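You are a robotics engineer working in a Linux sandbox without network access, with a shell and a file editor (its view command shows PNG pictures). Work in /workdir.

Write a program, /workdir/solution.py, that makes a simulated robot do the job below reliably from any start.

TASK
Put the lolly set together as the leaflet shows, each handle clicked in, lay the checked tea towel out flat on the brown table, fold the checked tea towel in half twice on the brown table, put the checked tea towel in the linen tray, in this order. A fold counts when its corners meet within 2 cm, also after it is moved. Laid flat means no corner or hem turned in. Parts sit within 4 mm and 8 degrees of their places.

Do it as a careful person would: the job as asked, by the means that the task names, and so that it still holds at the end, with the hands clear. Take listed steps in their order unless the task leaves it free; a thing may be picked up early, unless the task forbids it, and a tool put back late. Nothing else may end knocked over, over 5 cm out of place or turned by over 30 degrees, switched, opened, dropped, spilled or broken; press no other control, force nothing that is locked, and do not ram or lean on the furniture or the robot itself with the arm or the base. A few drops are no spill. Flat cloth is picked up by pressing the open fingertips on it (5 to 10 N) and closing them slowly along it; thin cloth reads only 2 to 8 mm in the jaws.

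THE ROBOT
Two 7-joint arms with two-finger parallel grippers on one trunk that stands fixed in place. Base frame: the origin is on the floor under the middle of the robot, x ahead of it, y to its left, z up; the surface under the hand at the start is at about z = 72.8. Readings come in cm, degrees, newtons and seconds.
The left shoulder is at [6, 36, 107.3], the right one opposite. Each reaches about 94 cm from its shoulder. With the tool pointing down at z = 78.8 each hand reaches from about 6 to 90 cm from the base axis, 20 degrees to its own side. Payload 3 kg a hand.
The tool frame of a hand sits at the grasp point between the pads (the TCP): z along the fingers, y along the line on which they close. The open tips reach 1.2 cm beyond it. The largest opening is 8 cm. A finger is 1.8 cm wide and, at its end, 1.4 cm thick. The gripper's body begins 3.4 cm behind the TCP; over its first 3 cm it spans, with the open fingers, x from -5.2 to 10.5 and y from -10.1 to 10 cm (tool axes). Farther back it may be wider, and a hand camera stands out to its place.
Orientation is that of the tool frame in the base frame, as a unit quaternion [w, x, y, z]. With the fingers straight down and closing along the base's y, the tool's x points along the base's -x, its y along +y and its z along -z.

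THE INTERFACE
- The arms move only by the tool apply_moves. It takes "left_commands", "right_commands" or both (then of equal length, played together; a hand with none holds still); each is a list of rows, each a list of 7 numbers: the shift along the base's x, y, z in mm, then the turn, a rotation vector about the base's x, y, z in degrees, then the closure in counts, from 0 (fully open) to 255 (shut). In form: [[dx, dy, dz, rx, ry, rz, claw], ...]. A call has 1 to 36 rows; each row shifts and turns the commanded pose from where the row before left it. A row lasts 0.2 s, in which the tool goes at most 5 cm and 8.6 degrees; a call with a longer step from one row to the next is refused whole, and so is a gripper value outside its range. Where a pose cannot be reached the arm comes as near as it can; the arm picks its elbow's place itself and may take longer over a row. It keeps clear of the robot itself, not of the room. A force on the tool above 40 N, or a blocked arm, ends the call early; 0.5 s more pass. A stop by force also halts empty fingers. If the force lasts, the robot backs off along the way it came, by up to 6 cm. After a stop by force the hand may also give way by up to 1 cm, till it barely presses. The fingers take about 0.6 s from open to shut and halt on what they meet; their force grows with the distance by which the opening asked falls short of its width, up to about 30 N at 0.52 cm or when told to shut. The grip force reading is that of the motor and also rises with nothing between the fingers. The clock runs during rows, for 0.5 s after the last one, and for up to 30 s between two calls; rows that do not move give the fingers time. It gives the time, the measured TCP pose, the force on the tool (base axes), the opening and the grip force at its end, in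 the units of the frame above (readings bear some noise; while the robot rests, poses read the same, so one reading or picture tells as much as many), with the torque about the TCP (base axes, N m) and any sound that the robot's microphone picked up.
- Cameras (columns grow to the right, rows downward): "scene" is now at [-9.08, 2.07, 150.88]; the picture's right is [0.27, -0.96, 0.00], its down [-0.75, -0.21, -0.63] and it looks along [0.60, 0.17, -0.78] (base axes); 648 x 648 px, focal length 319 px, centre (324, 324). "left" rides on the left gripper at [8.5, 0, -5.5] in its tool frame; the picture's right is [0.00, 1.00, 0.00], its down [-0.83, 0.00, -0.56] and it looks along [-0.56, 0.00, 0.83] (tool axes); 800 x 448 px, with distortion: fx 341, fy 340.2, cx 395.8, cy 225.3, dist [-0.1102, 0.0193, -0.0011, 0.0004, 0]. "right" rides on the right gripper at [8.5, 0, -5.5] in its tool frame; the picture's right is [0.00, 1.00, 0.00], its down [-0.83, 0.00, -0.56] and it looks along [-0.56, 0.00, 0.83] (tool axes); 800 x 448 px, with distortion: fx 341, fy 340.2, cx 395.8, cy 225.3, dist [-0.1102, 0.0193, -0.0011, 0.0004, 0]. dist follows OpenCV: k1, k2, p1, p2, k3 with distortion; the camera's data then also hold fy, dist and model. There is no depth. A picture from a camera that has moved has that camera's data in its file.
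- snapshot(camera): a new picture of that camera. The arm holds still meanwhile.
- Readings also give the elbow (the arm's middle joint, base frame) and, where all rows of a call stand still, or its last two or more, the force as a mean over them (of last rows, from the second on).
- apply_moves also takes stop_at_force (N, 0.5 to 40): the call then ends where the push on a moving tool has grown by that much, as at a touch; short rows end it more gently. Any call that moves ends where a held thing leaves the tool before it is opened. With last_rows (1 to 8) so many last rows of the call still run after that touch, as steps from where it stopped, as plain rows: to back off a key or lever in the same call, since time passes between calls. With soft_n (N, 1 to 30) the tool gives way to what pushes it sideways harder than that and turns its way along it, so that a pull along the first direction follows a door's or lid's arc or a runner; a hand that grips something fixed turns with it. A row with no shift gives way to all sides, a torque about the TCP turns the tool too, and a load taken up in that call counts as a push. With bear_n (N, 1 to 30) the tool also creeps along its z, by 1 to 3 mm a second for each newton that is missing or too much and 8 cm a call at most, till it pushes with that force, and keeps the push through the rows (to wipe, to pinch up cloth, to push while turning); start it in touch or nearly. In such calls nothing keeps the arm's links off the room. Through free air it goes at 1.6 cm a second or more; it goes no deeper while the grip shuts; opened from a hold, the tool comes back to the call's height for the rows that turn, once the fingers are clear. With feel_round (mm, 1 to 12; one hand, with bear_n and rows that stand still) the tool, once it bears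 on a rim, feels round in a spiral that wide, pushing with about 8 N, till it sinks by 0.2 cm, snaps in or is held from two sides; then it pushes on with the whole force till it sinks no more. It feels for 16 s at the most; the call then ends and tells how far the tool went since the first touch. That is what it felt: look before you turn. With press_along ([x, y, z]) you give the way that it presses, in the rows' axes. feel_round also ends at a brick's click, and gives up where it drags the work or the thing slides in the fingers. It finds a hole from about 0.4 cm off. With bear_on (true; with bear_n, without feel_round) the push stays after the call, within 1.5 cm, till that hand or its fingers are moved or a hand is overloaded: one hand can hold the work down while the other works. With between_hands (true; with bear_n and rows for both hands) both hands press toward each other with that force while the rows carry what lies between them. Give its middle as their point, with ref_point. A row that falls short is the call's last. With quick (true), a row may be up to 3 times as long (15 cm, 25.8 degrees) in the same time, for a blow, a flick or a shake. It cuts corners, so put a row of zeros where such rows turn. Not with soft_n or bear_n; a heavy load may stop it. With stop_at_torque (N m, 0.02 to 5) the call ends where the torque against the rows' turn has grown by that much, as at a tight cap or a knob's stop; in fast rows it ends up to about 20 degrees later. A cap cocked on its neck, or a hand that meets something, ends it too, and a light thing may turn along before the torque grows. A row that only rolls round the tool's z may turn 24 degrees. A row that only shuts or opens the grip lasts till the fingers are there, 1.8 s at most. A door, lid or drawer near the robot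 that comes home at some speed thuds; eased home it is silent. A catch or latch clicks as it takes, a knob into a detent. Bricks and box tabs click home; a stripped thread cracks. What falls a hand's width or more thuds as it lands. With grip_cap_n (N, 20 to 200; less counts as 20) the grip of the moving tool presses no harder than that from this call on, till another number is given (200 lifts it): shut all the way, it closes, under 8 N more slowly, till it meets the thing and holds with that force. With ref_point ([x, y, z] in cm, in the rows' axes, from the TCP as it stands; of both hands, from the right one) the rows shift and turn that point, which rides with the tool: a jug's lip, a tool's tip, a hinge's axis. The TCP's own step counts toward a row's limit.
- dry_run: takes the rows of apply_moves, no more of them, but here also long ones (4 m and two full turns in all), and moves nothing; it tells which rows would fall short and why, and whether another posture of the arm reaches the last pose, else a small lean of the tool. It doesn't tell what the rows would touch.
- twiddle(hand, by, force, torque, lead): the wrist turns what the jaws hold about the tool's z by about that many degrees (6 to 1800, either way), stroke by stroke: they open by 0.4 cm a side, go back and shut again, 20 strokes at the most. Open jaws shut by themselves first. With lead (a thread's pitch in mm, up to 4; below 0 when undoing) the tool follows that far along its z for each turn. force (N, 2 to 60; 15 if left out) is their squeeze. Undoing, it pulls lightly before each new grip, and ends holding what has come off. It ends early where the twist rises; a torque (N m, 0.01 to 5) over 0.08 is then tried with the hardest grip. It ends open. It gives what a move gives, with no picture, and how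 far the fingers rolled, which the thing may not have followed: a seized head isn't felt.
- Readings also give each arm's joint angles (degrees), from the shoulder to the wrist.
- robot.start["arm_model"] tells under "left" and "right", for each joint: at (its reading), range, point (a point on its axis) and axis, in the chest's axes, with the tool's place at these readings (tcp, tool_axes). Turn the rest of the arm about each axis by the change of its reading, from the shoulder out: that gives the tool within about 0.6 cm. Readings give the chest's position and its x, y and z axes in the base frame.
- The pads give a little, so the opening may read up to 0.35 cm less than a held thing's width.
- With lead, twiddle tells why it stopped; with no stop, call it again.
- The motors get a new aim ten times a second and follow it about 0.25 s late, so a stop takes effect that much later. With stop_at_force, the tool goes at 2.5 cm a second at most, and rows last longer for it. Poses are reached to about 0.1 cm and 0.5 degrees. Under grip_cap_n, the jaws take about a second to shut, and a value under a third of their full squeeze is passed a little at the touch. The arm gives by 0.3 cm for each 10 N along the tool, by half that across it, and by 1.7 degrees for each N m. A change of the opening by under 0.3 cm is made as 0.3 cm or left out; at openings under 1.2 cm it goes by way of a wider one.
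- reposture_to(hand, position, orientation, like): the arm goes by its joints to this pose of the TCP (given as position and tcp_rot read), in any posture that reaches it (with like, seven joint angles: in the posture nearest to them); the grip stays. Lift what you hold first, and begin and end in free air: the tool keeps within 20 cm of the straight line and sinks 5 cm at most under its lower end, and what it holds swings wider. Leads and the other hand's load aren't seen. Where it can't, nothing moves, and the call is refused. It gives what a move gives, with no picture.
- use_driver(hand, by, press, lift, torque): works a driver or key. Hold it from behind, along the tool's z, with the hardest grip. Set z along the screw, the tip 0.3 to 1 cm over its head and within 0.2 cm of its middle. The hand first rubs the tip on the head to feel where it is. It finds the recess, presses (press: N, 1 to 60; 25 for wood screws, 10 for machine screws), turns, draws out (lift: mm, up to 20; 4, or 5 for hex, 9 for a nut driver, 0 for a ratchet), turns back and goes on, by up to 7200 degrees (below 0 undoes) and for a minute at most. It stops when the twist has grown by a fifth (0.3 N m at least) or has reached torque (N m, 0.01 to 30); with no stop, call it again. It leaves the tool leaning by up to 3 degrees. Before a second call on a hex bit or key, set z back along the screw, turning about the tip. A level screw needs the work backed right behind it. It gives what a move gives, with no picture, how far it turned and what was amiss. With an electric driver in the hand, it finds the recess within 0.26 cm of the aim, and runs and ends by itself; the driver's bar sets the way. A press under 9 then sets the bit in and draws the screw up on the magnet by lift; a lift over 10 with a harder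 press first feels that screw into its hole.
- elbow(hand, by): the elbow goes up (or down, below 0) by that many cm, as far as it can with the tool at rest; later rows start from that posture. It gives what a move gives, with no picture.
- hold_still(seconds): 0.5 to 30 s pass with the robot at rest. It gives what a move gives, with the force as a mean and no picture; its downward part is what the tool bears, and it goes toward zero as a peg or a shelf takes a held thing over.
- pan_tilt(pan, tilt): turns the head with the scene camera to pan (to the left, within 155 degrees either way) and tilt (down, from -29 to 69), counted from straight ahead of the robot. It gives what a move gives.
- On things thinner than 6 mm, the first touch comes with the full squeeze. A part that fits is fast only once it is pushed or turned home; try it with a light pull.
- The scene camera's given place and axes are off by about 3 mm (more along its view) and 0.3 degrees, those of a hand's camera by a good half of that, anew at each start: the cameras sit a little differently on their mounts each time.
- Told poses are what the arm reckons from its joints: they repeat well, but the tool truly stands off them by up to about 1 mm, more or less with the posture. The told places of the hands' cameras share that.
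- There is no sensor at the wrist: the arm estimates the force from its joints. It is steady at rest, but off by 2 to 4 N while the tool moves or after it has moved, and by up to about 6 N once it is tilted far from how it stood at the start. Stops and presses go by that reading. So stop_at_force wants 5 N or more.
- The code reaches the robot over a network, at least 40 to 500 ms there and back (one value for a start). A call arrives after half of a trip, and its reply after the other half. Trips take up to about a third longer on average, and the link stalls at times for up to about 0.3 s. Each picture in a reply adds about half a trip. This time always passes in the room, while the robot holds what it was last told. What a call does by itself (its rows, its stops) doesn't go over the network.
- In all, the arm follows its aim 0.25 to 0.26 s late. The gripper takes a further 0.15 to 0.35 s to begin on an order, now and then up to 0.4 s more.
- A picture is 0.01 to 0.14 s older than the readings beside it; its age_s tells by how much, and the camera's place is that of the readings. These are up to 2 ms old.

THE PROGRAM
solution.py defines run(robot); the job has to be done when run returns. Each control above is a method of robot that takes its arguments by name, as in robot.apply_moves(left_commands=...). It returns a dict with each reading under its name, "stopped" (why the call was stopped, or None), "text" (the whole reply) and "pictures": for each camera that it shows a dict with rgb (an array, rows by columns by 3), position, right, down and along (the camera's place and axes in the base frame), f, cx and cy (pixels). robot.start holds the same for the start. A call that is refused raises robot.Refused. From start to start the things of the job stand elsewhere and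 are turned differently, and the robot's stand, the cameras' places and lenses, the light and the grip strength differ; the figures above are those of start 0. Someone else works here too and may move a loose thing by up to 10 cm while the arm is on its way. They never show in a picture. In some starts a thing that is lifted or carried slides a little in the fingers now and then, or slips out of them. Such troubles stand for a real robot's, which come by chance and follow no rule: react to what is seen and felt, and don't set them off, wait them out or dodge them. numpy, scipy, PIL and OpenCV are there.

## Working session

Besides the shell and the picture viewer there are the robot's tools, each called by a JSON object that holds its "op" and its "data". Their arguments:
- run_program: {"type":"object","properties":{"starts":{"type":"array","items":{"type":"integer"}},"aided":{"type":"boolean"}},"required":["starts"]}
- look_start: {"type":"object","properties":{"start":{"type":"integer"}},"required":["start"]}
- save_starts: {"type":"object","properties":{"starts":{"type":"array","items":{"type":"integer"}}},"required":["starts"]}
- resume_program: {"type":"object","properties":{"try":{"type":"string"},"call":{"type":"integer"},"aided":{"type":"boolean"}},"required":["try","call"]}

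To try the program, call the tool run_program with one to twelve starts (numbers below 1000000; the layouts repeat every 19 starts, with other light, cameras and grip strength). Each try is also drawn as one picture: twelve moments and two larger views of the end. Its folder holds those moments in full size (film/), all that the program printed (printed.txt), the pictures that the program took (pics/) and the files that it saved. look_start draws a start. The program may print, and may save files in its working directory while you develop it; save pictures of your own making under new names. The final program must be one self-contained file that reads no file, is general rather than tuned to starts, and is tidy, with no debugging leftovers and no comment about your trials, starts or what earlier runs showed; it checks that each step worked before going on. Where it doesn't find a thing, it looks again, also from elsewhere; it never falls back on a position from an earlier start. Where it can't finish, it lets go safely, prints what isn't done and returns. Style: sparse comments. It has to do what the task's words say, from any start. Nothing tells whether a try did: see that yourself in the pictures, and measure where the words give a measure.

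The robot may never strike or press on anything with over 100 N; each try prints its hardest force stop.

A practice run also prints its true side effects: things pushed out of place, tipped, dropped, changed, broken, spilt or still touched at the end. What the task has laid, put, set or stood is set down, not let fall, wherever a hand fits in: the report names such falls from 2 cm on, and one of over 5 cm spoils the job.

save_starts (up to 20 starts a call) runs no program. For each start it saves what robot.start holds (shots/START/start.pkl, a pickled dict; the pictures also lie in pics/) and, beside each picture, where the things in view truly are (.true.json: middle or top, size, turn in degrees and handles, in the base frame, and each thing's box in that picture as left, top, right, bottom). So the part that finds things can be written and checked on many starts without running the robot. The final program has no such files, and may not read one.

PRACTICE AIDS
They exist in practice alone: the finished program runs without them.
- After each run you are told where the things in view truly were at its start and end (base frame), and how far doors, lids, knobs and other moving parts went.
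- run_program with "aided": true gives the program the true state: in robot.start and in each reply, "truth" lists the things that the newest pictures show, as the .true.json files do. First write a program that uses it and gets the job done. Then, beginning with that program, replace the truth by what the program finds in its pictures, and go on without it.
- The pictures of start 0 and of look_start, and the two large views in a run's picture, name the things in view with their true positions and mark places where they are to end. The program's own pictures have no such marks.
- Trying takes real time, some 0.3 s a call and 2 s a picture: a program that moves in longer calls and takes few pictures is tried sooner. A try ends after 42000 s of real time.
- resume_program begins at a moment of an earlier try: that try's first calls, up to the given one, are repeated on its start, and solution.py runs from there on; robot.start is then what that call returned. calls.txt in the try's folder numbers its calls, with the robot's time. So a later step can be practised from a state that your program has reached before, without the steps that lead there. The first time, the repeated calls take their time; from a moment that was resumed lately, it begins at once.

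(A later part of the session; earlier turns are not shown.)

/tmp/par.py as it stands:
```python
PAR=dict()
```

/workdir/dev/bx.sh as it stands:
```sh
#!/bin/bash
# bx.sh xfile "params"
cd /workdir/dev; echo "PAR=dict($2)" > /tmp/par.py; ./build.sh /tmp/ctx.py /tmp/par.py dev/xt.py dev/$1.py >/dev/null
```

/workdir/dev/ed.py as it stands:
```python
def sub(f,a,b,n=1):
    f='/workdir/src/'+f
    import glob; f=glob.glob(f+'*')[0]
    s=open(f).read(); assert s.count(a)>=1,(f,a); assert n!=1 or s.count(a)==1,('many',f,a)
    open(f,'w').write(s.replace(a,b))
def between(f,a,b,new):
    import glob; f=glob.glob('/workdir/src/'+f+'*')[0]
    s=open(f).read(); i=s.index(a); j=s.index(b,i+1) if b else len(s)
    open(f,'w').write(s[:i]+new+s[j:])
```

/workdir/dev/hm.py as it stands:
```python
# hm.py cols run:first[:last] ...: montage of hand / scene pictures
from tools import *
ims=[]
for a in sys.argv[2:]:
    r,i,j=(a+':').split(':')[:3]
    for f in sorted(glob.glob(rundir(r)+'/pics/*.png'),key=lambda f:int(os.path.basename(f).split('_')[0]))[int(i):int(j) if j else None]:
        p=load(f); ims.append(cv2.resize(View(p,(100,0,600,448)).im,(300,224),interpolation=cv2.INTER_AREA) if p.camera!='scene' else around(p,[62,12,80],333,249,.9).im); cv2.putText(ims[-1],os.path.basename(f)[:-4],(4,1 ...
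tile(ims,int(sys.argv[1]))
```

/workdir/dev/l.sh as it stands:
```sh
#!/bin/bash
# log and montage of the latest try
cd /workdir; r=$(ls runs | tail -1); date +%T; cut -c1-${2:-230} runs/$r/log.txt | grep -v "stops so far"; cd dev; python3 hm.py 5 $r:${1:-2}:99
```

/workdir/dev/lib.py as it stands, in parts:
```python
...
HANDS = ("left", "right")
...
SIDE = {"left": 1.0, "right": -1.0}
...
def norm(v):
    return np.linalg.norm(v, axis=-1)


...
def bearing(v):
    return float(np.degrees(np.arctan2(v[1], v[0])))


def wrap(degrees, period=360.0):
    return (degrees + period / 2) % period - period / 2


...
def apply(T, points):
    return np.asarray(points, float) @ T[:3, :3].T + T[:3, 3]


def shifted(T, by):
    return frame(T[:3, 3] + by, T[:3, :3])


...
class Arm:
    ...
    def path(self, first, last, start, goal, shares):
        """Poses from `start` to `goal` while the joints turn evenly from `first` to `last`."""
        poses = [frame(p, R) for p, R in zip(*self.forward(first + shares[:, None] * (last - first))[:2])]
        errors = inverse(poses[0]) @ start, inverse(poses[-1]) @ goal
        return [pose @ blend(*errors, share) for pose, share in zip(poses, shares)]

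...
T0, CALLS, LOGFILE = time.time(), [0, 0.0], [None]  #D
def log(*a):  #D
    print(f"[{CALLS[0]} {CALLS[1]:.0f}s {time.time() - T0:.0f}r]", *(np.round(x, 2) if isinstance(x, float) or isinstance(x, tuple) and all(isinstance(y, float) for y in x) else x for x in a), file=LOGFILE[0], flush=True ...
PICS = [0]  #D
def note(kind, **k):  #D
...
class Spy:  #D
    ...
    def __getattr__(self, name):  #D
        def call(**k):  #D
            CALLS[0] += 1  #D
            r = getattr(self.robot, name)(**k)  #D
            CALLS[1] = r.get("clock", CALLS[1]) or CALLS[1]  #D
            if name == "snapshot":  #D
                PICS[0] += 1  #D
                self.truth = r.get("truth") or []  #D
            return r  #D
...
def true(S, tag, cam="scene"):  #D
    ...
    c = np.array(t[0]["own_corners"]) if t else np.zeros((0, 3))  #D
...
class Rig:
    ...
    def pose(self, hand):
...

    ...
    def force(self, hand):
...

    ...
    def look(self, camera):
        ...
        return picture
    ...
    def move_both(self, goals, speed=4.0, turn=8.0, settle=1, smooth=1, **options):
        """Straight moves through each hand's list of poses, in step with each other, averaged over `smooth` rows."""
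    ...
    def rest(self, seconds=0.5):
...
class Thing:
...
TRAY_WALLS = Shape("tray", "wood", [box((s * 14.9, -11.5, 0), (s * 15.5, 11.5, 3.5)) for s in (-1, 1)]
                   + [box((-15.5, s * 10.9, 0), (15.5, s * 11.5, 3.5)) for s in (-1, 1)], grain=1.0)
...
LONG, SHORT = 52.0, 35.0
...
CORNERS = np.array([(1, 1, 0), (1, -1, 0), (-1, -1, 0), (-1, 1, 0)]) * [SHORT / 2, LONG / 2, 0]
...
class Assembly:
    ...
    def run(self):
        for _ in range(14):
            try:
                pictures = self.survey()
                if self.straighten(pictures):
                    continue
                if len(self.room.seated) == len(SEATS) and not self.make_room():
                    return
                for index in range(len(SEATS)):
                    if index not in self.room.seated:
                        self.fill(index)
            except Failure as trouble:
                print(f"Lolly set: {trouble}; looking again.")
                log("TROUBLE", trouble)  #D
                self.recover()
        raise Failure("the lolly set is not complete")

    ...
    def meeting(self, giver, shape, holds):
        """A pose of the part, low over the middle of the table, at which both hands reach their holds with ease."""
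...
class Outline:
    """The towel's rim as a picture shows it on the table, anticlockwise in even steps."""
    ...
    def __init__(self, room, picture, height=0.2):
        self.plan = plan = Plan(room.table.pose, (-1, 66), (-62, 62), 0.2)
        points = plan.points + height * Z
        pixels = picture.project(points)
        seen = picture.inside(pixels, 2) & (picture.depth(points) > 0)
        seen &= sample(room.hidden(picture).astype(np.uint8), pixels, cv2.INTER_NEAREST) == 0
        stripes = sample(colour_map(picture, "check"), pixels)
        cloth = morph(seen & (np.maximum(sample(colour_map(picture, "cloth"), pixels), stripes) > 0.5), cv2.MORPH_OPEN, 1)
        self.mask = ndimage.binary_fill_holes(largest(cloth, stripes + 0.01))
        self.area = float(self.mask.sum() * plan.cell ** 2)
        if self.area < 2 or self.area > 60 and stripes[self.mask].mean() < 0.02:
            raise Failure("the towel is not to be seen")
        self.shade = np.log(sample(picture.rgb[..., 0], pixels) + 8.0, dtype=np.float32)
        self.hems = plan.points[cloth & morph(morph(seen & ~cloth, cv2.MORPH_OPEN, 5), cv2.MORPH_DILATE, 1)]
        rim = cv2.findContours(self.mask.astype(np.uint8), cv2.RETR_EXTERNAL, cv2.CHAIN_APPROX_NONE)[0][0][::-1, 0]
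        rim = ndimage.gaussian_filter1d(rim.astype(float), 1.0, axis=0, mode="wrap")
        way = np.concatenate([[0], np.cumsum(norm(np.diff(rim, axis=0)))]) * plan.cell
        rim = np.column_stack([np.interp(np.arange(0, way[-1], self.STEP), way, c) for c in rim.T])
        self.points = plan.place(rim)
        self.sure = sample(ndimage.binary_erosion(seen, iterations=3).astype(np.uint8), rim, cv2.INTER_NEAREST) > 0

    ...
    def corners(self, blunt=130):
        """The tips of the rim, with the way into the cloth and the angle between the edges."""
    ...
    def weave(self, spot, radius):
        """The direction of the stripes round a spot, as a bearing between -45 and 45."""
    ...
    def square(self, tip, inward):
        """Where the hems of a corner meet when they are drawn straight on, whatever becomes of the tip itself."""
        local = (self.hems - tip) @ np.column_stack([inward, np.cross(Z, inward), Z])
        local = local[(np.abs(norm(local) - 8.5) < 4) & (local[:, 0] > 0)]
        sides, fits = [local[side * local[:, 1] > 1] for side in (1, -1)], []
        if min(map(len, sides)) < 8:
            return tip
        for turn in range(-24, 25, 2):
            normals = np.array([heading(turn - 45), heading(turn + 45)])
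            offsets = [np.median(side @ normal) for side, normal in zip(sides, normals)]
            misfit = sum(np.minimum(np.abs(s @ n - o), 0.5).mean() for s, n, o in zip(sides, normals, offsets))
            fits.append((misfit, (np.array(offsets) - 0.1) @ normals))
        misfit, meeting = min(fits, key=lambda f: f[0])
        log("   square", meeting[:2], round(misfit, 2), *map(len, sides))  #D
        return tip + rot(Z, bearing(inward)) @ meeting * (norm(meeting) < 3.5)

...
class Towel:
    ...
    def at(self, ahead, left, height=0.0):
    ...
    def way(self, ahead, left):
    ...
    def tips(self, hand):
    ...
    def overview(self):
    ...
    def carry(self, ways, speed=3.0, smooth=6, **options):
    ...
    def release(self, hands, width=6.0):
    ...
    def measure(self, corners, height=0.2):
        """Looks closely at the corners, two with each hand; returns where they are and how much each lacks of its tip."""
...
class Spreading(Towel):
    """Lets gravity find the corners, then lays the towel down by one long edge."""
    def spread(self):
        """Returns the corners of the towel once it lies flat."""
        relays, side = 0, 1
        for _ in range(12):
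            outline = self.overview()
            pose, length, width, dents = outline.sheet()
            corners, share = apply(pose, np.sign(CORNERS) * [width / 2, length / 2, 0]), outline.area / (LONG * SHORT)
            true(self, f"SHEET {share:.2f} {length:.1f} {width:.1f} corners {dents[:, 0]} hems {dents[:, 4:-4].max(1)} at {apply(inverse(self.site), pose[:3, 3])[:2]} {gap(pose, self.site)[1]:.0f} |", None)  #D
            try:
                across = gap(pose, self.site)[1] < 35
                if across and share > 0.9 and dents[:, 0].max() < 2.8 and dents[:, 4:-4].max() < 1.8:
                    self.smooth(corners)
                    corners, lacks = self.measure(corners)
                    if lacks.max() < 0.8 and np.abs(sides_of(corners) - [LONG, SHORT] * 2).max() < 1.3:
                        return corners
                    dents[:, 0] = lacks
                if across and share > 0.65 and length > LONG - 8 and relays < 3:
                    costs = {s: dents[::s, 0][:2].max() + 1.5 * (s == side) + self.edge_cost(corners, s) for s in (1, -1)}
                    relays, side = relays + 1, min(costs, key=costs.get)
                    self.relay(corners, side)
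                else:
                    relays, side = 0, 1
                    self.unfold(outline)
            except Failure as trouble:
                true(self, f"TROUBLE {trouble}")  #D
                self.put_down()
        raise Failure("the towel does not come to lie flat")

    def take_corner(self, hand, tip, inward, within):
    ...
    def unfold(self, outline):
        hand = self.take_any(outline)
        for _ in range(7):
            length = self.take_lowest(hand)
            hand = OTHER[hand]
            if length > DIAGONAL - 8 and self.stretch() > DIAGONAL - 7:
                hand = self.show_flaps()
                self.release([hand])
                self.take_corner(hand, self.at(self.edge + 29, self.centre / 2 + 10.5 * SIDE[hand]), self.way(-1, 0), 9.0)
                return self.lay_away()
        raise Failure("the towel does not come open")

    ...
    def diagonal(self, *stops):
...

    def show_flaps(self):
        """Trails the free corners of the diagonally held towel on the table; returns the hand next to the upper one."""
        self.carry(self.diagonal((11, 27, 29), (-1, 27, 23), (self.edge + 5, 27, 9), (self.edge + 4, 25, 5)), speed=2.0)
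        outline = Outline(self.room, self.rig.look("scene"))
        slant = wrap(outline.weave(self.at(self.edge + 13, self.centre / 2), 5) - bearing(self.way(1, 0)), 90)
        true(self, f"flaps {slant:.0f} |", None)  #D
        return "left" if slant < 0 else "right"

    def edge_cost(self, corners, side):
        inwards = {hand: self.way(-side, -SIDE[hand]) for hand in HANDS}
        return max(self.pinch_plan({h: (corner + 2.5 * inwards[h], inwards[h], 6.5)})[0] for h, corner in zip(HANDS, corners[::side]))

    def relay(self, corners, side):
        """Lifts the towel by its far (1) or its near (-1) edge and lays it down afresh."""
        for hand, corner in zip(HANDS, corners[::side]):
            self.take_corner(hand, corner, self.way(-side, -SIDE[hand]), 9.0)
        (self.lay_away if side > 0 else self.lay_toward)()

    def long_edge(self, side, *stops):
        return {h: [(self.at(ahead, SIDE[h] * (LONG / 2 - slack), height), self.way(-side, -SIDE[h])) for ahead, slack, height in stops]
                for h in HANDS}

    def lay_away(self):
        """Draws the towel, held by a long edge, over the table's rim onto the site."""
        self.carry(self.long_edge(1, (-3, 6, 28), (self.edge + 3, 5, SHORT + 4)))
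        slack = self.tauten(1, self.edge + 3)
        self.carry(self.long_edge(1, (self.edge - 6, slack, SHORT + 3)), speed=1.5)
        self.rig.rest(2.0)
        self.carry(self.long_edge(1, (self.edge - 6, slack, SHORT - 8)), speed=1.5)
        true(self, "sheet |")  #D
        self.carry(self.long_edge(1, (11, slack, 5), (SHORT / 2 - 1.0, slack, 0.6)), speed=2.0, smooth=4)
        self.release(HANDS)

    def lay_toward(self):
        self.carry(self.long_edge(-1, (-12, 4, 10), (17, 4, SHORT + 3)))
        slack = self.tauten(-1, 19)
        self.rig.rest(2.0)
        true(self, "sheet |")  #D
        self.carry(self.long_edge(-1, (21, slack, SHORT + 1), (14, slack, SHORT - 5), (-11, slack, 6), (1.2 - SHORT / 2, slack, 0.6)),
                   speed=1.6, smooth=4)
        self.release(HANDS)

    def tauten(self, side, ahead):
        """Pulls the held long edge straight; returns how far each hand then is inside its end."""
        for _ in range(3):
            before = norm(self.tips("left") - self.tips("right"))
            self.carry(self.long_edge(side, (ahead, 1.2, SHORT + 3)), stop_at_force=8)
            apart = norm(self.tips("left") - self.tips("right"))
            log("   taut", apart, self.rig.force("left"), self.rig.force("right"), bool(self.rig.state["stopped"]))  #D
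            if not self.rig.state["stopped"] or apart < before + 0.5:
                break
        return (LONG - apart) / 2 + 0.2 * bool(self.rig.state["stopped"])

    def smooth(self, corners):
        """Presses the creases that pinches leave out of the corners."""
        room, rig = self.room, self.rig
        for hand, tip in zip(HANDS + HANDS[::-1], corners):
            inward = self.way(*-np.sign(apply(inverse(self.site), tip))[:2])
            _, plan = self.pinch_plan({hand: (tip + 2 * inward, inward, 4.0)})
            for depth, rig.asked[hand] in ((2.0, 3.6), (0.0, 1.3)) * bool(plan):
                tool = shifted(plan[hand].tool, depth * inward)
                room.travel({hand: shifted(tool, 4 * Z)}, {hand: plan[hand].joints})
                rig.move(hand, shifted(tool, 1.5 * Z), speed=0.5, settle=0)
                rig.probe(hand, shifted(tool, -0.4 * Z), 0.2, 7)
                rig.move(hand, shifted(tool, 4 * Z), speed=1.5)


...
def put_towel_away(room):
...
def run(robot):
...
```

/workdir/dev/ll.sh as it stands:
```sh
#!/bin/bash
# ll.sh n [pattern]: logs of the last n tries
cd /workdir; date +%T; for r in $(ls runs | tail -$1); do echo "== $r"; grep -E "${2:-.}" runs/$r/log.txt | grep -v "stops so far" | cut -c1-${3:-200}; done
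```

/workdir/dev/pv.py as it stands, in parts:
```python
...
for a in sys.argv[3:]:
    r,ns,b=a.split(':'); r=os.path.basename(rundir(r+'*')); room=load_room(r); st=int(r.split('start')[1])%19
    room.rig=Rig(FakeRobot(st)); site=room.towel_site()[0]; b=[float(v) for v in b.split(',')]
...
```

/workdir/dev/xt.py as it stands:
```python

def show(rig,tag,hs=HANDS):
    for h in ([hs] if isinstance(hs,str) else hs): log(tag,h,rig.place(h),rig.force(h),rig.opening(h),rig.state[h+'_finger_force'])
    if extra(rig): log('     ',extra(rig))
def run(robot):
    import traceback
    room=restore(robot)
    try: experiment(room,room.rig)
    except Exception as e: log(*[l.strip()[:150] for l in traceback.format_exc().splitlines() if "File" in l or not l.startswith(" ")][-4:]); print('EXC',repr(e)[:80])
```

View /workdir/dev/a.png

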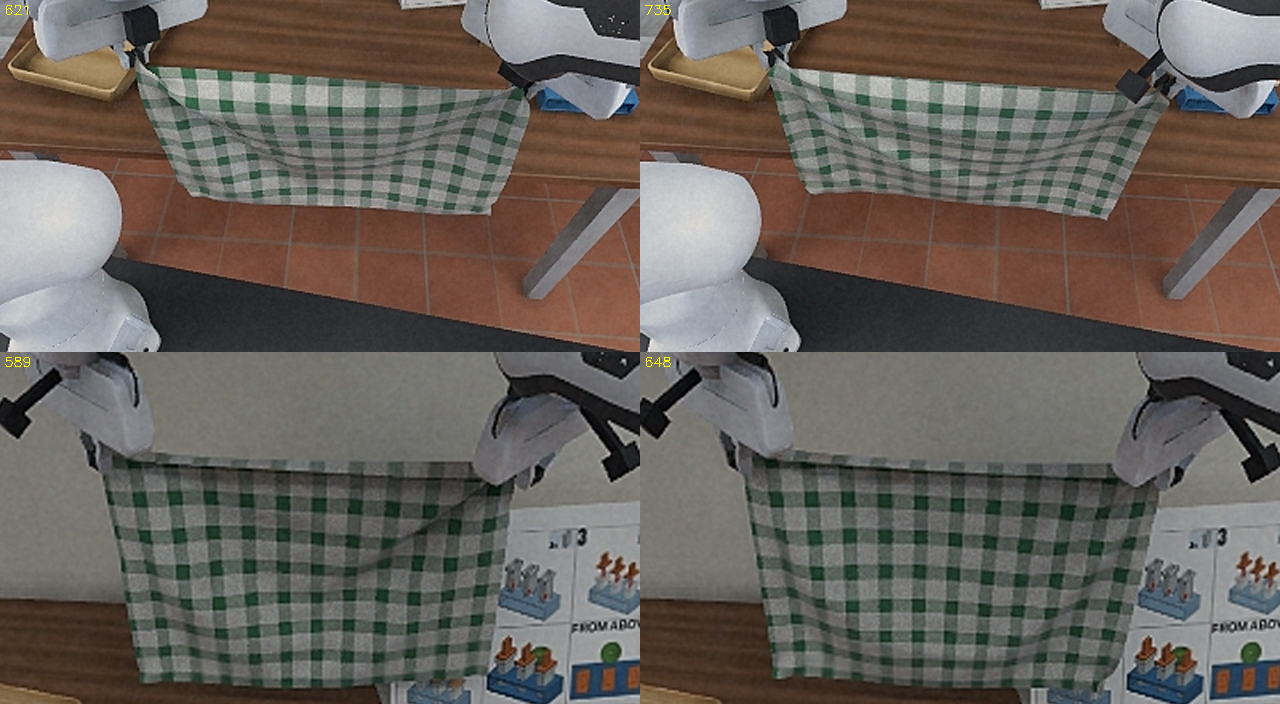

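```bash
cd /workdir/dev; cat > e.py <<'E'
from ed import *
sub('30','self.hems = plan.points[cloth & morph','self.hems = plan.points[self.mask & morph')
between('32','    def lay_away','    def smooth','''    def lay_away(self):
        """Draws the towel, held by a long edge, over the table's rim onto the site."""
        self.carry(self.long_edge(1, (-3, 6, 28), (self.edge + 3, 4.5, SHORT + 3)))
        slack = self.tauten()
        self.carry(self.long_edge(1, (self.edge - 6, slack, SHORT + 3)), speed=1.5)
        self.rig.rest(1.0)
        self.carry(self.long_edge(1, (self.edge - 6, slack, SHORT - 8)), speed=1.5)
        self.carry(self.long_edge(1, (11, slack, 5), (SHORT / 2 - 1.0, slack + 0.3, 0.6)), speed=2.0, smooth=4)
        true(self, "laid |", "right")  #D
        self.release(HANDS)

    def lay_toward(self):
        self.carry(self.long_edge(-1, (-12, 4, 10), (22, 4, SHORT + 1)))
        slack = self.tauten()
        self.carry(self.long_edge(-1, (23, slack, SHORT - 2), (14, slack, SHORT - 6), (-11, slack, 7), (0.5 - SHORT / 2, slack + 0.3, 0.6)),
                   speed=3.0, smooth=3)
        true(self, "laid |", "right")  #D
        self.release(HANDS)

    def tauten(self):
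        """Draws the held long edge straight without stretching it; returns how far each hand is to stay inside its end."""
        rig, across, pull = self.rig, self.way(0, 1), 0.0
        for _ in range(int((LONG - 2.4 - norm(self.tips("left") - self.tips("right"))) / 0.8)):
            rig.move_both({h: shifted(rig.pose(h), 0.4 * SIDE[h] * across) for h in HANDS}, settle=2)
            pull = (rig.force("right") - rig.force("left")) @ across / 2
            if pull > 4.5:
                break
        log("   taut", norm(self.tips("left") - self.tips("right")), pull)  #D
        return (LONG - norm(self.tips("left") - self.tips("right"))) / 2 + max(pull - 1.5, 0) / 8

''')
sub('30','''        log("   square", meeting[:2], round(misfit, 2), *map(len, sides))  #D
''','')
sub('01','''            CALLS[0] += 1  #D
''','''            CALLS[0] += 1  #D
            if time.time() - T0 > LIMIT[0]: raise TimeoutError  #D
''')
sub('01','PICS = [0]','PICS, LIMIT = [0], [6000]')
E
python3 e.py; sed -i 's/    room=restore(robot)/    LIMIT[0]=PAR.get("limit",900); room=restore(robot)/' xt.py
cat > x21.py <<'E'
def sheet(S):
    outline = S.overview(); pose, length, width, dents = outline.sheet()
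    true(S, f"SHEET {outline.area/LONG/SHORT:.2f} {length:.1f} {width:.1f} corners {dents[:, 0]} hems {dents[:, 4:-4].max(1)} |", None)
    return apply(pose, np.sign(CORNERS) * [width / 2, length / 2, 0])
def experiment(room,rig):
    S=Spreading(room); room.tray=Thing(TRAY_WALLS,room.tray.pose)
    for side in PAR['sides']: S.relay(sheet(S),side)
    c=sheet(S); S.smooth(c); S.measure(c); sheet(S)
E
./bx.sh x21 "sides=(1,1,-1,1),limit=1200"
```

```text
(no output)
```

{"op": "resume_program", "data": {"try": "056_start13", "call": 463, "aided": true}}

```text
start 13: the program ran to its end; ended at 1006 s after 18 calls; force stops 0; side effects: du towel is still touched; picture: runs/072_start13/film.png
truly, at the start (base frame, cm): lolly stand middle [63.2, -24.7, 75.1], turned -84.0 degrees; filling funnel middle [46.2, -9.8, 75.7], turned -95.0 degrees; lolly mould middle [55.9, -9.8, 76.6], turned -90.0 degrees; lolly mould middle [51.9, -18.6, 76.6], turned -96.0 degrees; lolly mould middle [50.9, -37.4, 76.6], turned -78.0 degrees; lolly handle middle [54.1, 0.1, 74.6], turned 65.0 degrees; lolly handle middle [62.6, -42.0, 74.6], turned 114.0 degrees; lolly handle middle [68.7, -7.9, 74.6], turned 146.0 degrees; checked tea towel middle [65.1, 17.1, 75.1], its own corners [[56.9, 12.7, 73.1], [64.3, 4.2, 74.3], [75.3, 28.1, 73.1], [60.7, 28.8, 73.2]], 25% lying open; brown table top [74.2, 15.3, 73.0], turned -84.0 degrees; tray top [60.6, 60.0, 73.6], turned -95.0 degrees; drying block middle [75.0, -23.3, 74.5], turned -84.0 degrees; lolly set leaflet middle [95.6, -16.6, 86.2], turned -72.0 degrees
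truly, at the end (base frame, cm): lolly stand middle [62.9, -34.7, 75.1], turned -84.0 degrees; filling funnel middle [66.6, -34.2, 77.3], turned -95.0 degrees; lolly mould middle [62.0, -40.4, 77.4], turned -84.0 degrees; lolly mould middle [60.6, -29.2, 77.4], turned -84.0 degrees; lolly mould middle [61.3, -34.8, 77.4], turned -84.0 degrees; lolly handle middle [60.6, -29.2, 80.3], turned 96.0 degrees; lolly handle middle [62.0, -40.4, 80.3], turned 96.0 degrees; lolly handle middle [61.3, -34.8, 80.3], turned 96.0 degrees; checked tea towel middle [60.3, 12.8, 73.2], its own corners [[74.5, 39.2, 74.9], [41.2, 36.8, 73.1], [45.3, -14.7, 73.1], [80.8, -10.3, 73.3]], 97% lying open; brown table top [74.2, 15.3, 73.0], turned -84.0 degrees; tray top [60.6, 60.0, 73.6], turned -95.0 degrees; lolly set leaflet middle [95.6, -16.6, 86.2], turned -72.0 degrees; drying block middle [74.9, -23.9, 74.5], turned -84.0 degrees; linen tray middle [60.6, 60.0, 74.7], turned -95.0 degrees
EXC Failure('the right hand gets no hold of the towel')
```

```bash
cd /workdir/dev; ./ll.sh 1 "SHEET|taut|pinch|meas|laid|File"; cat > sh.sh <<'E'
#!/bin/bash
# sh.sh run pattern cols cell box [camera]: plan views of the last picture before each matching log line
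cd /workdir/dev; python3 - "$@" <<'P'
import sys,subprocess
from tools import *
args=[]
for r in sorted(glob.glob('/workdir/runs/'+sys.argv[1]+'*'),key=lambda r:int(r.split('start')[1])):
    fs=sorted((int(os.path.basename(f).split('_')[0]),f) for f in glob.glob(r+'/pics/*.png')); fs=[f for f in fs if f[0]]
    off=fs[0][0] if os.path.exists(r+'/room0.pkl') else 0
    ns=[]
    for l in open(r+'/log.txt'):
        if sys.argv[2] in l and l[0]=='[':
            c=int(l[1:].split()[0])+off; ns.append(max(n for n,f in fs if n<=c and (sys.argv[6:] or ['scene'])[0] in f))
    if ns: args.append(os.path.basename(r)+':'+','.join(map(str,ns))+':'+sys.argv[5])
subprocess.run(['python3','pv.py',sys.argv[3],sys.argv[4]]+args)
P
E
chmod +x sh.sh; sed -i "s/rundir(r+'\*')/rundir(r if 'start' in r else r+'*')/" pv.py; ./sh.sh 072 SHEET 3 0.16 -23,23,-32,32
```

```text
09:10:48
== 072_start13
[5 977s 4r] SHEET 1.00 51.6 36.0 corners [0.58 0.93 0.36 1.05] hems [0.8  0.56 0.42 0.53] | 18.3,26.6,-0.0 -16.9,26.3,-0.0 -17.5,-24.9,-0.0 17.9,-24.8,0.2 1.0 tcp
[13 999s 35r] pinch left w [6.6] touch [-0.13] lean [(0, 0)] [0.21]
[18 1005s 55r] File "solution.py", line 2575, in experiment File "solution.py", line 2215, in relay File "solution.py", line 2134, in take_corner <run_path>.Failure: the right hand gets no hold of the
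```

View /workdir/dev/a.png

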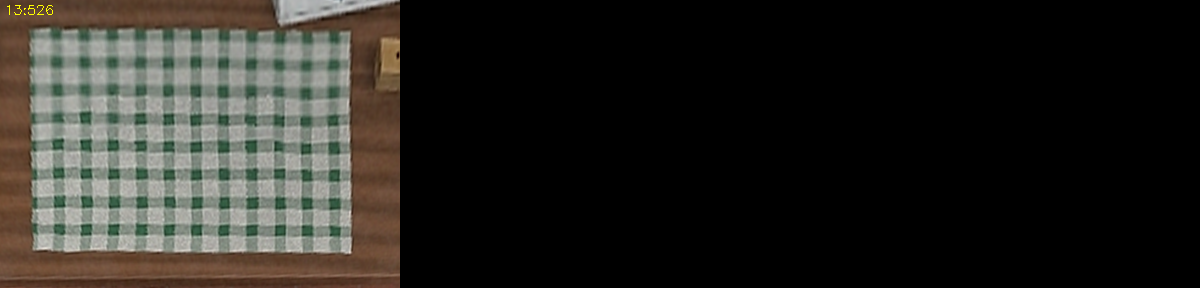

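```bash
cd /workdir/dev; cat > e.py <<'E'
from ed import *
between('32','    def show_flaps','    def tauten','''    def show_flaps(self):
        """Draws the free corners of the diagonally held towel over the table's rim; returns the hand next to the upper one."""
        self.carry(self.diagonal((self.edge - 6, 27.5, 35)), speed=2.0)
        self.rig.rest(1.5)
        self.carry(self.diagonal((self.edge - 6, 27.5, 20)), speed=2.0, smooth=2)
        self.carry(self.diagonal((self.edge + 25, 27, 13), (self.edge + 31, 25.5, 7)), speed=2.0, smooth=3)
        outline = Outline(self.room, self.rig.look("scene"))
        slant = wrap(outline.weave(self.at(self.edge + 21, self.centre / 2), 5) - bearing(self.way(1, 0)), 90)
        true(self, f"flaps {slant:.0f} |", None)  #D
        return "right" if slant < 0 else "left"

    def long_edge(self, *stops):
        return {h: [(self.at(ahead, SIDE[h] * (LONG / 2 - slack), height), self.way(1, -SIDE[h])) for ahead, slack, height in stops]
                for h in HANDS}

    def lay_out(self):
        """Hangs the towel from its long edge and draws it onto the site from behind."""
        self.carry(self.long_edge((-3, 6, 25), (18, 4, SHORT + 3)))
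        slack, end = self.tauten(), max(self.edge + 3, -2 - SHORT / 2)
        self.carry(self.long_edge((22, slack, SHORT + 0.5)), smooth=2)
        self.rig.rest(1.0)
        true(self, "sheet |")  #D
        self.carry(self.long_edge((14, slack, SHORT - 5), (end + 5, slack, 5), (end, slack + 0.3, 0.6)), speed=3.0, smooth=3)
        true(self, "laid |", "right")  #D
        self.release(HANDS)

''')
sub('32','''self.at(self.edge + 29, self.centre / 2 + 10.5 * SIDE[hand]), self.way(-1, 0), 9.0)
                return self.lay_away()''','''self.at(self.edge + 5, self.centre / 2 + 10.5 * SIDE[hand]), self.way(1, 0), 9.0)
                return''')
between('32','                    costs = {s: dents','            except Failure as trouble','''                    relays += 1
                    for hand, corner in zip(HANDS, corners[::-1]):
                        self.take_corner(hand, corner, self.way(1, -SIDE[hand]), 9.0)
                else:
                    relays = 0
                    self.unfold(outline)
                self.lay_out()
''')
sub('32','relays, side = 0, 1','relays = 0')
E
python3 e.py
cat > x21.py <<'E'
def sheet(S):
    outline = S.overview(); pose, length, width, dents = outline.sheet()
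    true(S, f"SHEET {outline.area/LONG/SHORT:.2f} {length:.1f} {width:.1f} corners {dents[:, 0]} hems {dents[:, 4:-4].max(1)} |", None)
    return outline, apply(pose, np.sign(CORNERS) * [width / 2, length / 2, 0])
def experiment(room,rig):
    S=Spreading(room); room.tray=Thing(TRAY_WALLS,room.tray.pose)
    S.unfold(sheet(S)[0]); S.lay_out(); sheet(S)
E
./bx.sh x21 "limit=1200"
```

```text
(no output)
```

{"op": "resume_program", "data": {"try": "030_start12", "call": 379, "aided": true}}

```text
start 12: the program ran to its end; ended at 971 s after 34 calls; force stops 1, the hardest at 41 N; side effects: du towel is still touched; picture: runs/073_start12/film.png
truly, at the start (base frame, cm): lolly stand middle [54.6, -48.9, 75.2], turned -92.0 degrees; filling funnel middle [46.9, -25.6, 75.8], turned -81.0 degrees; lolly mould middle [54.1, -29.7, 76.7], turned -94.0 degrees; lolly mould middle [42.5, -43.4, 76.7], turned -106.0 degrees; lolly mould middle [40.8, -54.7, 76.7], turned -67.0 degrees; lolly handle middle [49.8, -66.2, 74.7], turned 57.0 degrees; lolly handle middle [68.7, -27.7, 74.7], turned 33.0 degrees; lolly handle middle [71.2, -66.3, 74.7], turned -37.0 degrees; checked tea towel middle [65.9, -8.3, 75.2], its own corners [[58.9, -14.6, 73.2], [69.7, -19.7, 76.4], [72.1, 2.3, 73.2], [63.0, -4.1, 77.9]], 24% lying open; brown table top [78.6, -14.6, 73.1], turned -102.0 degrees; tray top [74.7, 31.3, 73.7], turned -121.0 degrees; drying block middle [67.5, -51.6, 74.6], turned -102.0 degrees; lolly set leaflet middle [93.2, -49.8, 86.3], turned -103.0 degrees
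truly, at the end (base frame, cm): lolly stand middle [54.9, -57.1, 75.2], turned -92.0 degrees; filling funnel middle [58.7, -57.1, 77.4], turned -84.0 degrees; lolly mould middle [53.5, -51.4, 77.5], turned 88.0 degrees; lolly mould middle [53.2, -62.7, 77.5], turned -92.0 degrees; lolly mould middle [53.3, -57.1, 77.5], turned -92.0 degrees; lolly handle middle [53.3, -57.1, 80.4], turned -92.0 degrees; lolly handle middle [53.5, -51.4, 80.4], turned -92.0 degrees; lolly handle middle [53.2, -62.7, 80.4], turned -92.0 degrees; checked tea towel middle [67.2, 15.8, 82.8], its own corners [[72.7, 0.6, 75.3], [63.2, -6.2, 73.4], [74.2, 28.7, 84.7], [68.2, 21.6, 93.5]], 22% lying open; brown table top [78.6, -14.6, 73.1], turned -102.0 degrees; tray top [74.7, 31.3, 73.7], turned -121.0 degrees; linen tray middle [74.7, 31.3, 74.8], turned -121.0 degrees
EXC TimeoutError()
```

```bash
cd /workdir/dev; ./l.sh 3 190; cat > x22.py <<'E'
def experiment(room,rig):
    def spread(S): return S.measure(apply(S.site,CORNERS))[0]
    Spreading.spread=spread; put_towel_away(room)
E
./bx.sh x22 "limit=900"
```

```text
09:32:21
[5 874s 875r] SHEET 0.26 30.4 22.4 corners [2.2  6.67 2.64 7.39] hems [5.23 5.06 4.71 6.36] | -8.3,-2.1,0.1 3.3,-5.8,3.1 3.5,16.5,0.1 -4.3,9.0,4.3 0.25 tcp
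[7 880s 879r] corner right [ 2.77 -5.1 ] 134 angle 66 off 3.4 | -8.3,-2.1,0.1 3.3,-5.8,3.1 3.5,16.5,0.1 -4.3,9.0,4.3 0.25 tcp
[13 901s 932r] pinch right w [6.8] touch [0.22] lean [(0, 0)] [0.36]
[15 909s 970r] hang 45.1 | -0.8,29.1,52.1 -0.9,19.0,67.9 4.3,19.0,27.5 -2.1,30.5,21.4 0.1 tcp [ 0.  22.1 67. ]
[21 922s 1026r] corner left [ 4.36 10.65] -141 angle 92 off 1.8 | -2.7,-12.2,5.6 0.2,-22.3,23.6 5.9,-6.4,0.1 -7.8,7.4,0.3 0.22 tcp [  0.  -20.   21.1]
[27 944s 1119r] pinch left w [5.8] touch [0.01] lean [(0, 0)] [0.28]
[33 962s 1178r] hang 52.0 | 1.6,-4.8,19.8 2.7,-11.6,17.7 2.9,3.2,54.0 0.6,-5.9,60.8 0.09 tcp [ 0.  -2.  67.4]
[35 971s 1203r] File "solution.py", line 352, in look File "solution.py", line 349, in shoot File "solution.py", line 292, in call TimeoutError
```

View /workdir/dev/a.png

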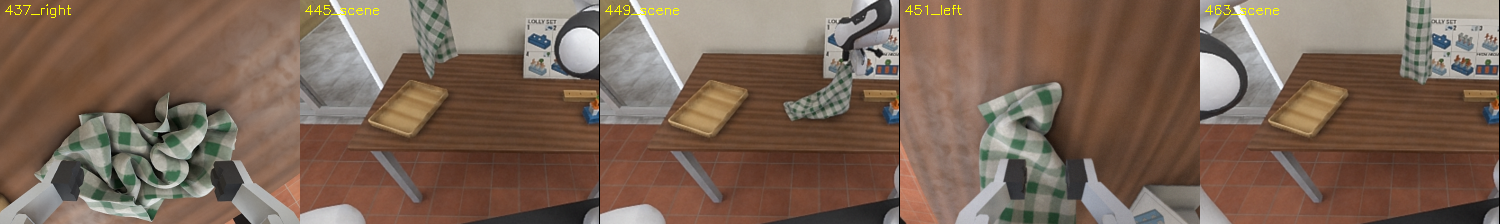

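{"op": "resume_program", "data": {"try": "056_start13", "call": 463, "aided": true}}

```text
start 13: the program ran to its end; ended at 1236 s after 91 calls; force stops 0; side effects: none; picture: runs/074_start13/film.png
truly, at the start (base frame, cm): lolly stand middle [63.2, -24.7, 75.1], turned -84.0 degrees; filling funnel middle [46.2, -9.8, 75.7], turned -95.0 degrees; lolly mould middle [55.9, -9.8, 76.6], turned -90.0 degrees; lolly mould middle [51.9, -18.6, 76.6], turned -96.0 degrees; lolly mould middle [50.9, -37.4, 76.6], turned -78.0 degrees; lolly handle middle [54.1, 0.1, 74.6], turned 65.0 degrees; lolly handle middle [62.6, -42.0, 74.6], turned 114.0 degrees; lolly handle middle [68.7, -7.9, 74.6], turned 146.0 degrees; checked tea towel middle [65.1, 17.1, 75.1], its own corners [[56.9, 12.7, 73.1], [64.3, 4.2, 74.3], [75.3, 28.1, 73.1], [60.7, 28.8, 73.2]], 25% lying open; brown table top [74.2, 15.3, 73.0], turned -84.0 degrees; tray top [60.6, 60.0, 73.6], turned -95.0 degrees; drying block middle [75.0, -23.3, 74.5], turned -84.0 degrees; lolly set leaflet middle [95.6, -16.6, 86.2], turned -72.0 degrees
truly, at the end (base frame, cm): lolly stand middle [62.9, -34.7, 75.1], turned -84.0 degrees; filling funnel middle [66.6, -34.2, 77.3], turned -95.0 degrees; lolly mould middle [62.0, -40.4, 77.4], turned -84.0 degrees; lolly mould middle [60.6, -29.2, 77.4], turned -84.0 degrees; lolly mould middle [61.3, -34.8, 77.4], turned -84.0 degrees; lolly handle middle [60.6, -29.2, 80.3], turned 96.0 degrees; lolly handle middle [62.0, -40.4, 80.3], turned 96.0 degrees; lolly handle middle [61.3, -34.8, 80.3], turned 96.0 degrees; checked tea towel middle [60.5, 62.0, 74.0], its own corners [[46.9, 56.4, 73.7], [47.4, 55.4, 73.9],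 [49.4, 51.6, 74.7], [47.4, 55.1, 73.7]], 28% lying open; brown table top [74.2, 15.3, 73.0], turned -84.0 degrees; tray top [61.0, 60.5, 73.6], turned -95.0 degrees
```

```bash
cd /workdir/dev; ./l.sh 6 200
```

```text
09:42:57
[5 977s 4r] tray shares [0.98 0.98]
[5 977s 4r] tray [60.25 60.59 73.14] -5.13 [(None, -95.0)]
[12 992s 16r] measured 18.2,26.3 17.6,-24.7 -17.4,-24.9 -17.0,26.3 sides [50.96 34.96 51.2  35.2 ] lacks [ 0.28 -0.06 -0.    0.28] | 18.3,26.6,-0.0 -16.9,26.3,-0.0 -17.5,-24.9,-0.0 17.9,-24.8,0.2 1.0 
[12 992s 35r] fold options [ inf  inf 4.15 4.12 4.49 4.13 4.19  inf 5.39 4.56  inf  inf 5.75 5.68 6.09 5.69 5.79  inf 6.99 6.1 ] [2.97 3.91]
[12 992s 35r] place [ 11.41 -10.09] -60
[20 1040s 100r] pinch left right w [6.5 6.5] touch [0.07 0.16] lean [(0, 0), (12, 0)] [0.26, 0.26]
[23 1048s 129r] up 1 11.8,25.0,3.4 -19.3,8.6,3.5 -19.9,8.5,3.5 11.7,24.7,3.3 03:0.3(-0.1,-0.3,-0.1) 12:0.5(-0.5,-0.1,0.0) [0.26, 0.26]
[33 1081s 179r] measured 28.9,-5.2 -3.1,-20.7 -14.6,2.2 17.4,18.3 sides [35.63 25.69 35.81 26.12] lacks [-0.44 -0.51  0.4   0.28] | 17.7,18.1,0.2 -14.2,2.5,0.1 -14.4,1.7,0.2 17.7,17.5,-0.0 0.52 tcp
[33 1081s 179r] FOLD1 17.7,18.1,0.2 -14.2,2.5,0.1 -14.4,1.7,0.2 17.7,17.5,-0.0 03:0.6(-0.1,-0.6,-0.2) 12:0.8(-0.3,-0.8,0.1) [6.03, 6.03]
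[33 1081s 183r] berth 1.96 [-7.5 31. ] 0
[37 1100s 196r] wall [ 0.  11.2  3.2] 0.6 26.0
[38 1106s 204r] slid [ 3.8 -0.4  0.1] 0.6 None
[43 1114s 210r] tray shares [0.95 0.94]
[43 1114s 210r] tray [48.95 42.21 73.06] -83.56 [(None, -174.0)]
[49 1127s 221r] measured 28.9,-5.2 -3.4,-20.6 -14.5,2.5 17.8,18.1 sides [35.86 25.64 35.86 25.86] lacks [-0.4  -0.38  0.39  0.23] | 17.7,18.1,0.2 -14.2,2.5,0.1 -14.4,1.7,0.2 17.7,17.5,-0.0 0.52 tcp
[49 1127s 221r] FOLD1 17.7,18.1,0.2 -14.2,2.5,0.1 -14.4,1.7,0.2 17.7,17.5,-0.0 03:0.6(-0.1,-0.6,-0.2) 12:0.8(-0.3,-0.8,0.1) [3.2, 6.03]
[57 1158s 336r] pinch left right w [8. 8.] touch [0.23 0.26] lean [(0, 0), (0, 0)] [0.39, 0.81]
[60 1166s 371r] up 2 -16.2,11.5,4.4 -18.3,11.2,4.5 -20.3,8.7,0.9 -17.4,11.1,4.0 max 6.1 [0.39, 0.78]
[65 1176s 414r] FOLD2 -5.2,11.9,-0.0 -6.9,11.8,-0.0 -10.8,9.5,0.3 -6.7,11.3,-0.0 max 6.1 [2.81, 2.78]
[73 1195s 484r] inside -14.0,44.4,2.6 -16.3,43.8,2.4 -15.1,41.6,0.6 -14.0,43.8,1.8 max 3.6 [0.39, 0.65]
[76 1198s 498r] laid -13.0,44.4,0.6 -13.8,43.9,0.8 -17.5,41.4,1.5 -14.2,43.8,0.6 max 5.5 [0.42, 0.65]
[79 1204s 522r] TRAY -12.9,44.5,0.6 -13.7,44.0,0.8 -17.4,41.5,1.6 -14.1,43.9,0.6 max 5.5 [3.02, 2.96]
[84 1220s 540r] wall [ 0.  11.2  3.2] 0.6 26.1
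[85 1227s 573r] slid [ 1.  -0.4  0.6] 0.6 None
[90 1235s 584r] tray shares [0.91 0.89]
[90 1235s 584r] tray [60.77 61.17 73.05] -5.02 [(None, -95.0)]
[91 1235s 585r] END -8.2,45.7,0.6 -7.8,44.6,0.8 -6.2,40.7,1.6 -7.9,44.3,0.6 max 5.5 [3.2, 2.96]
```

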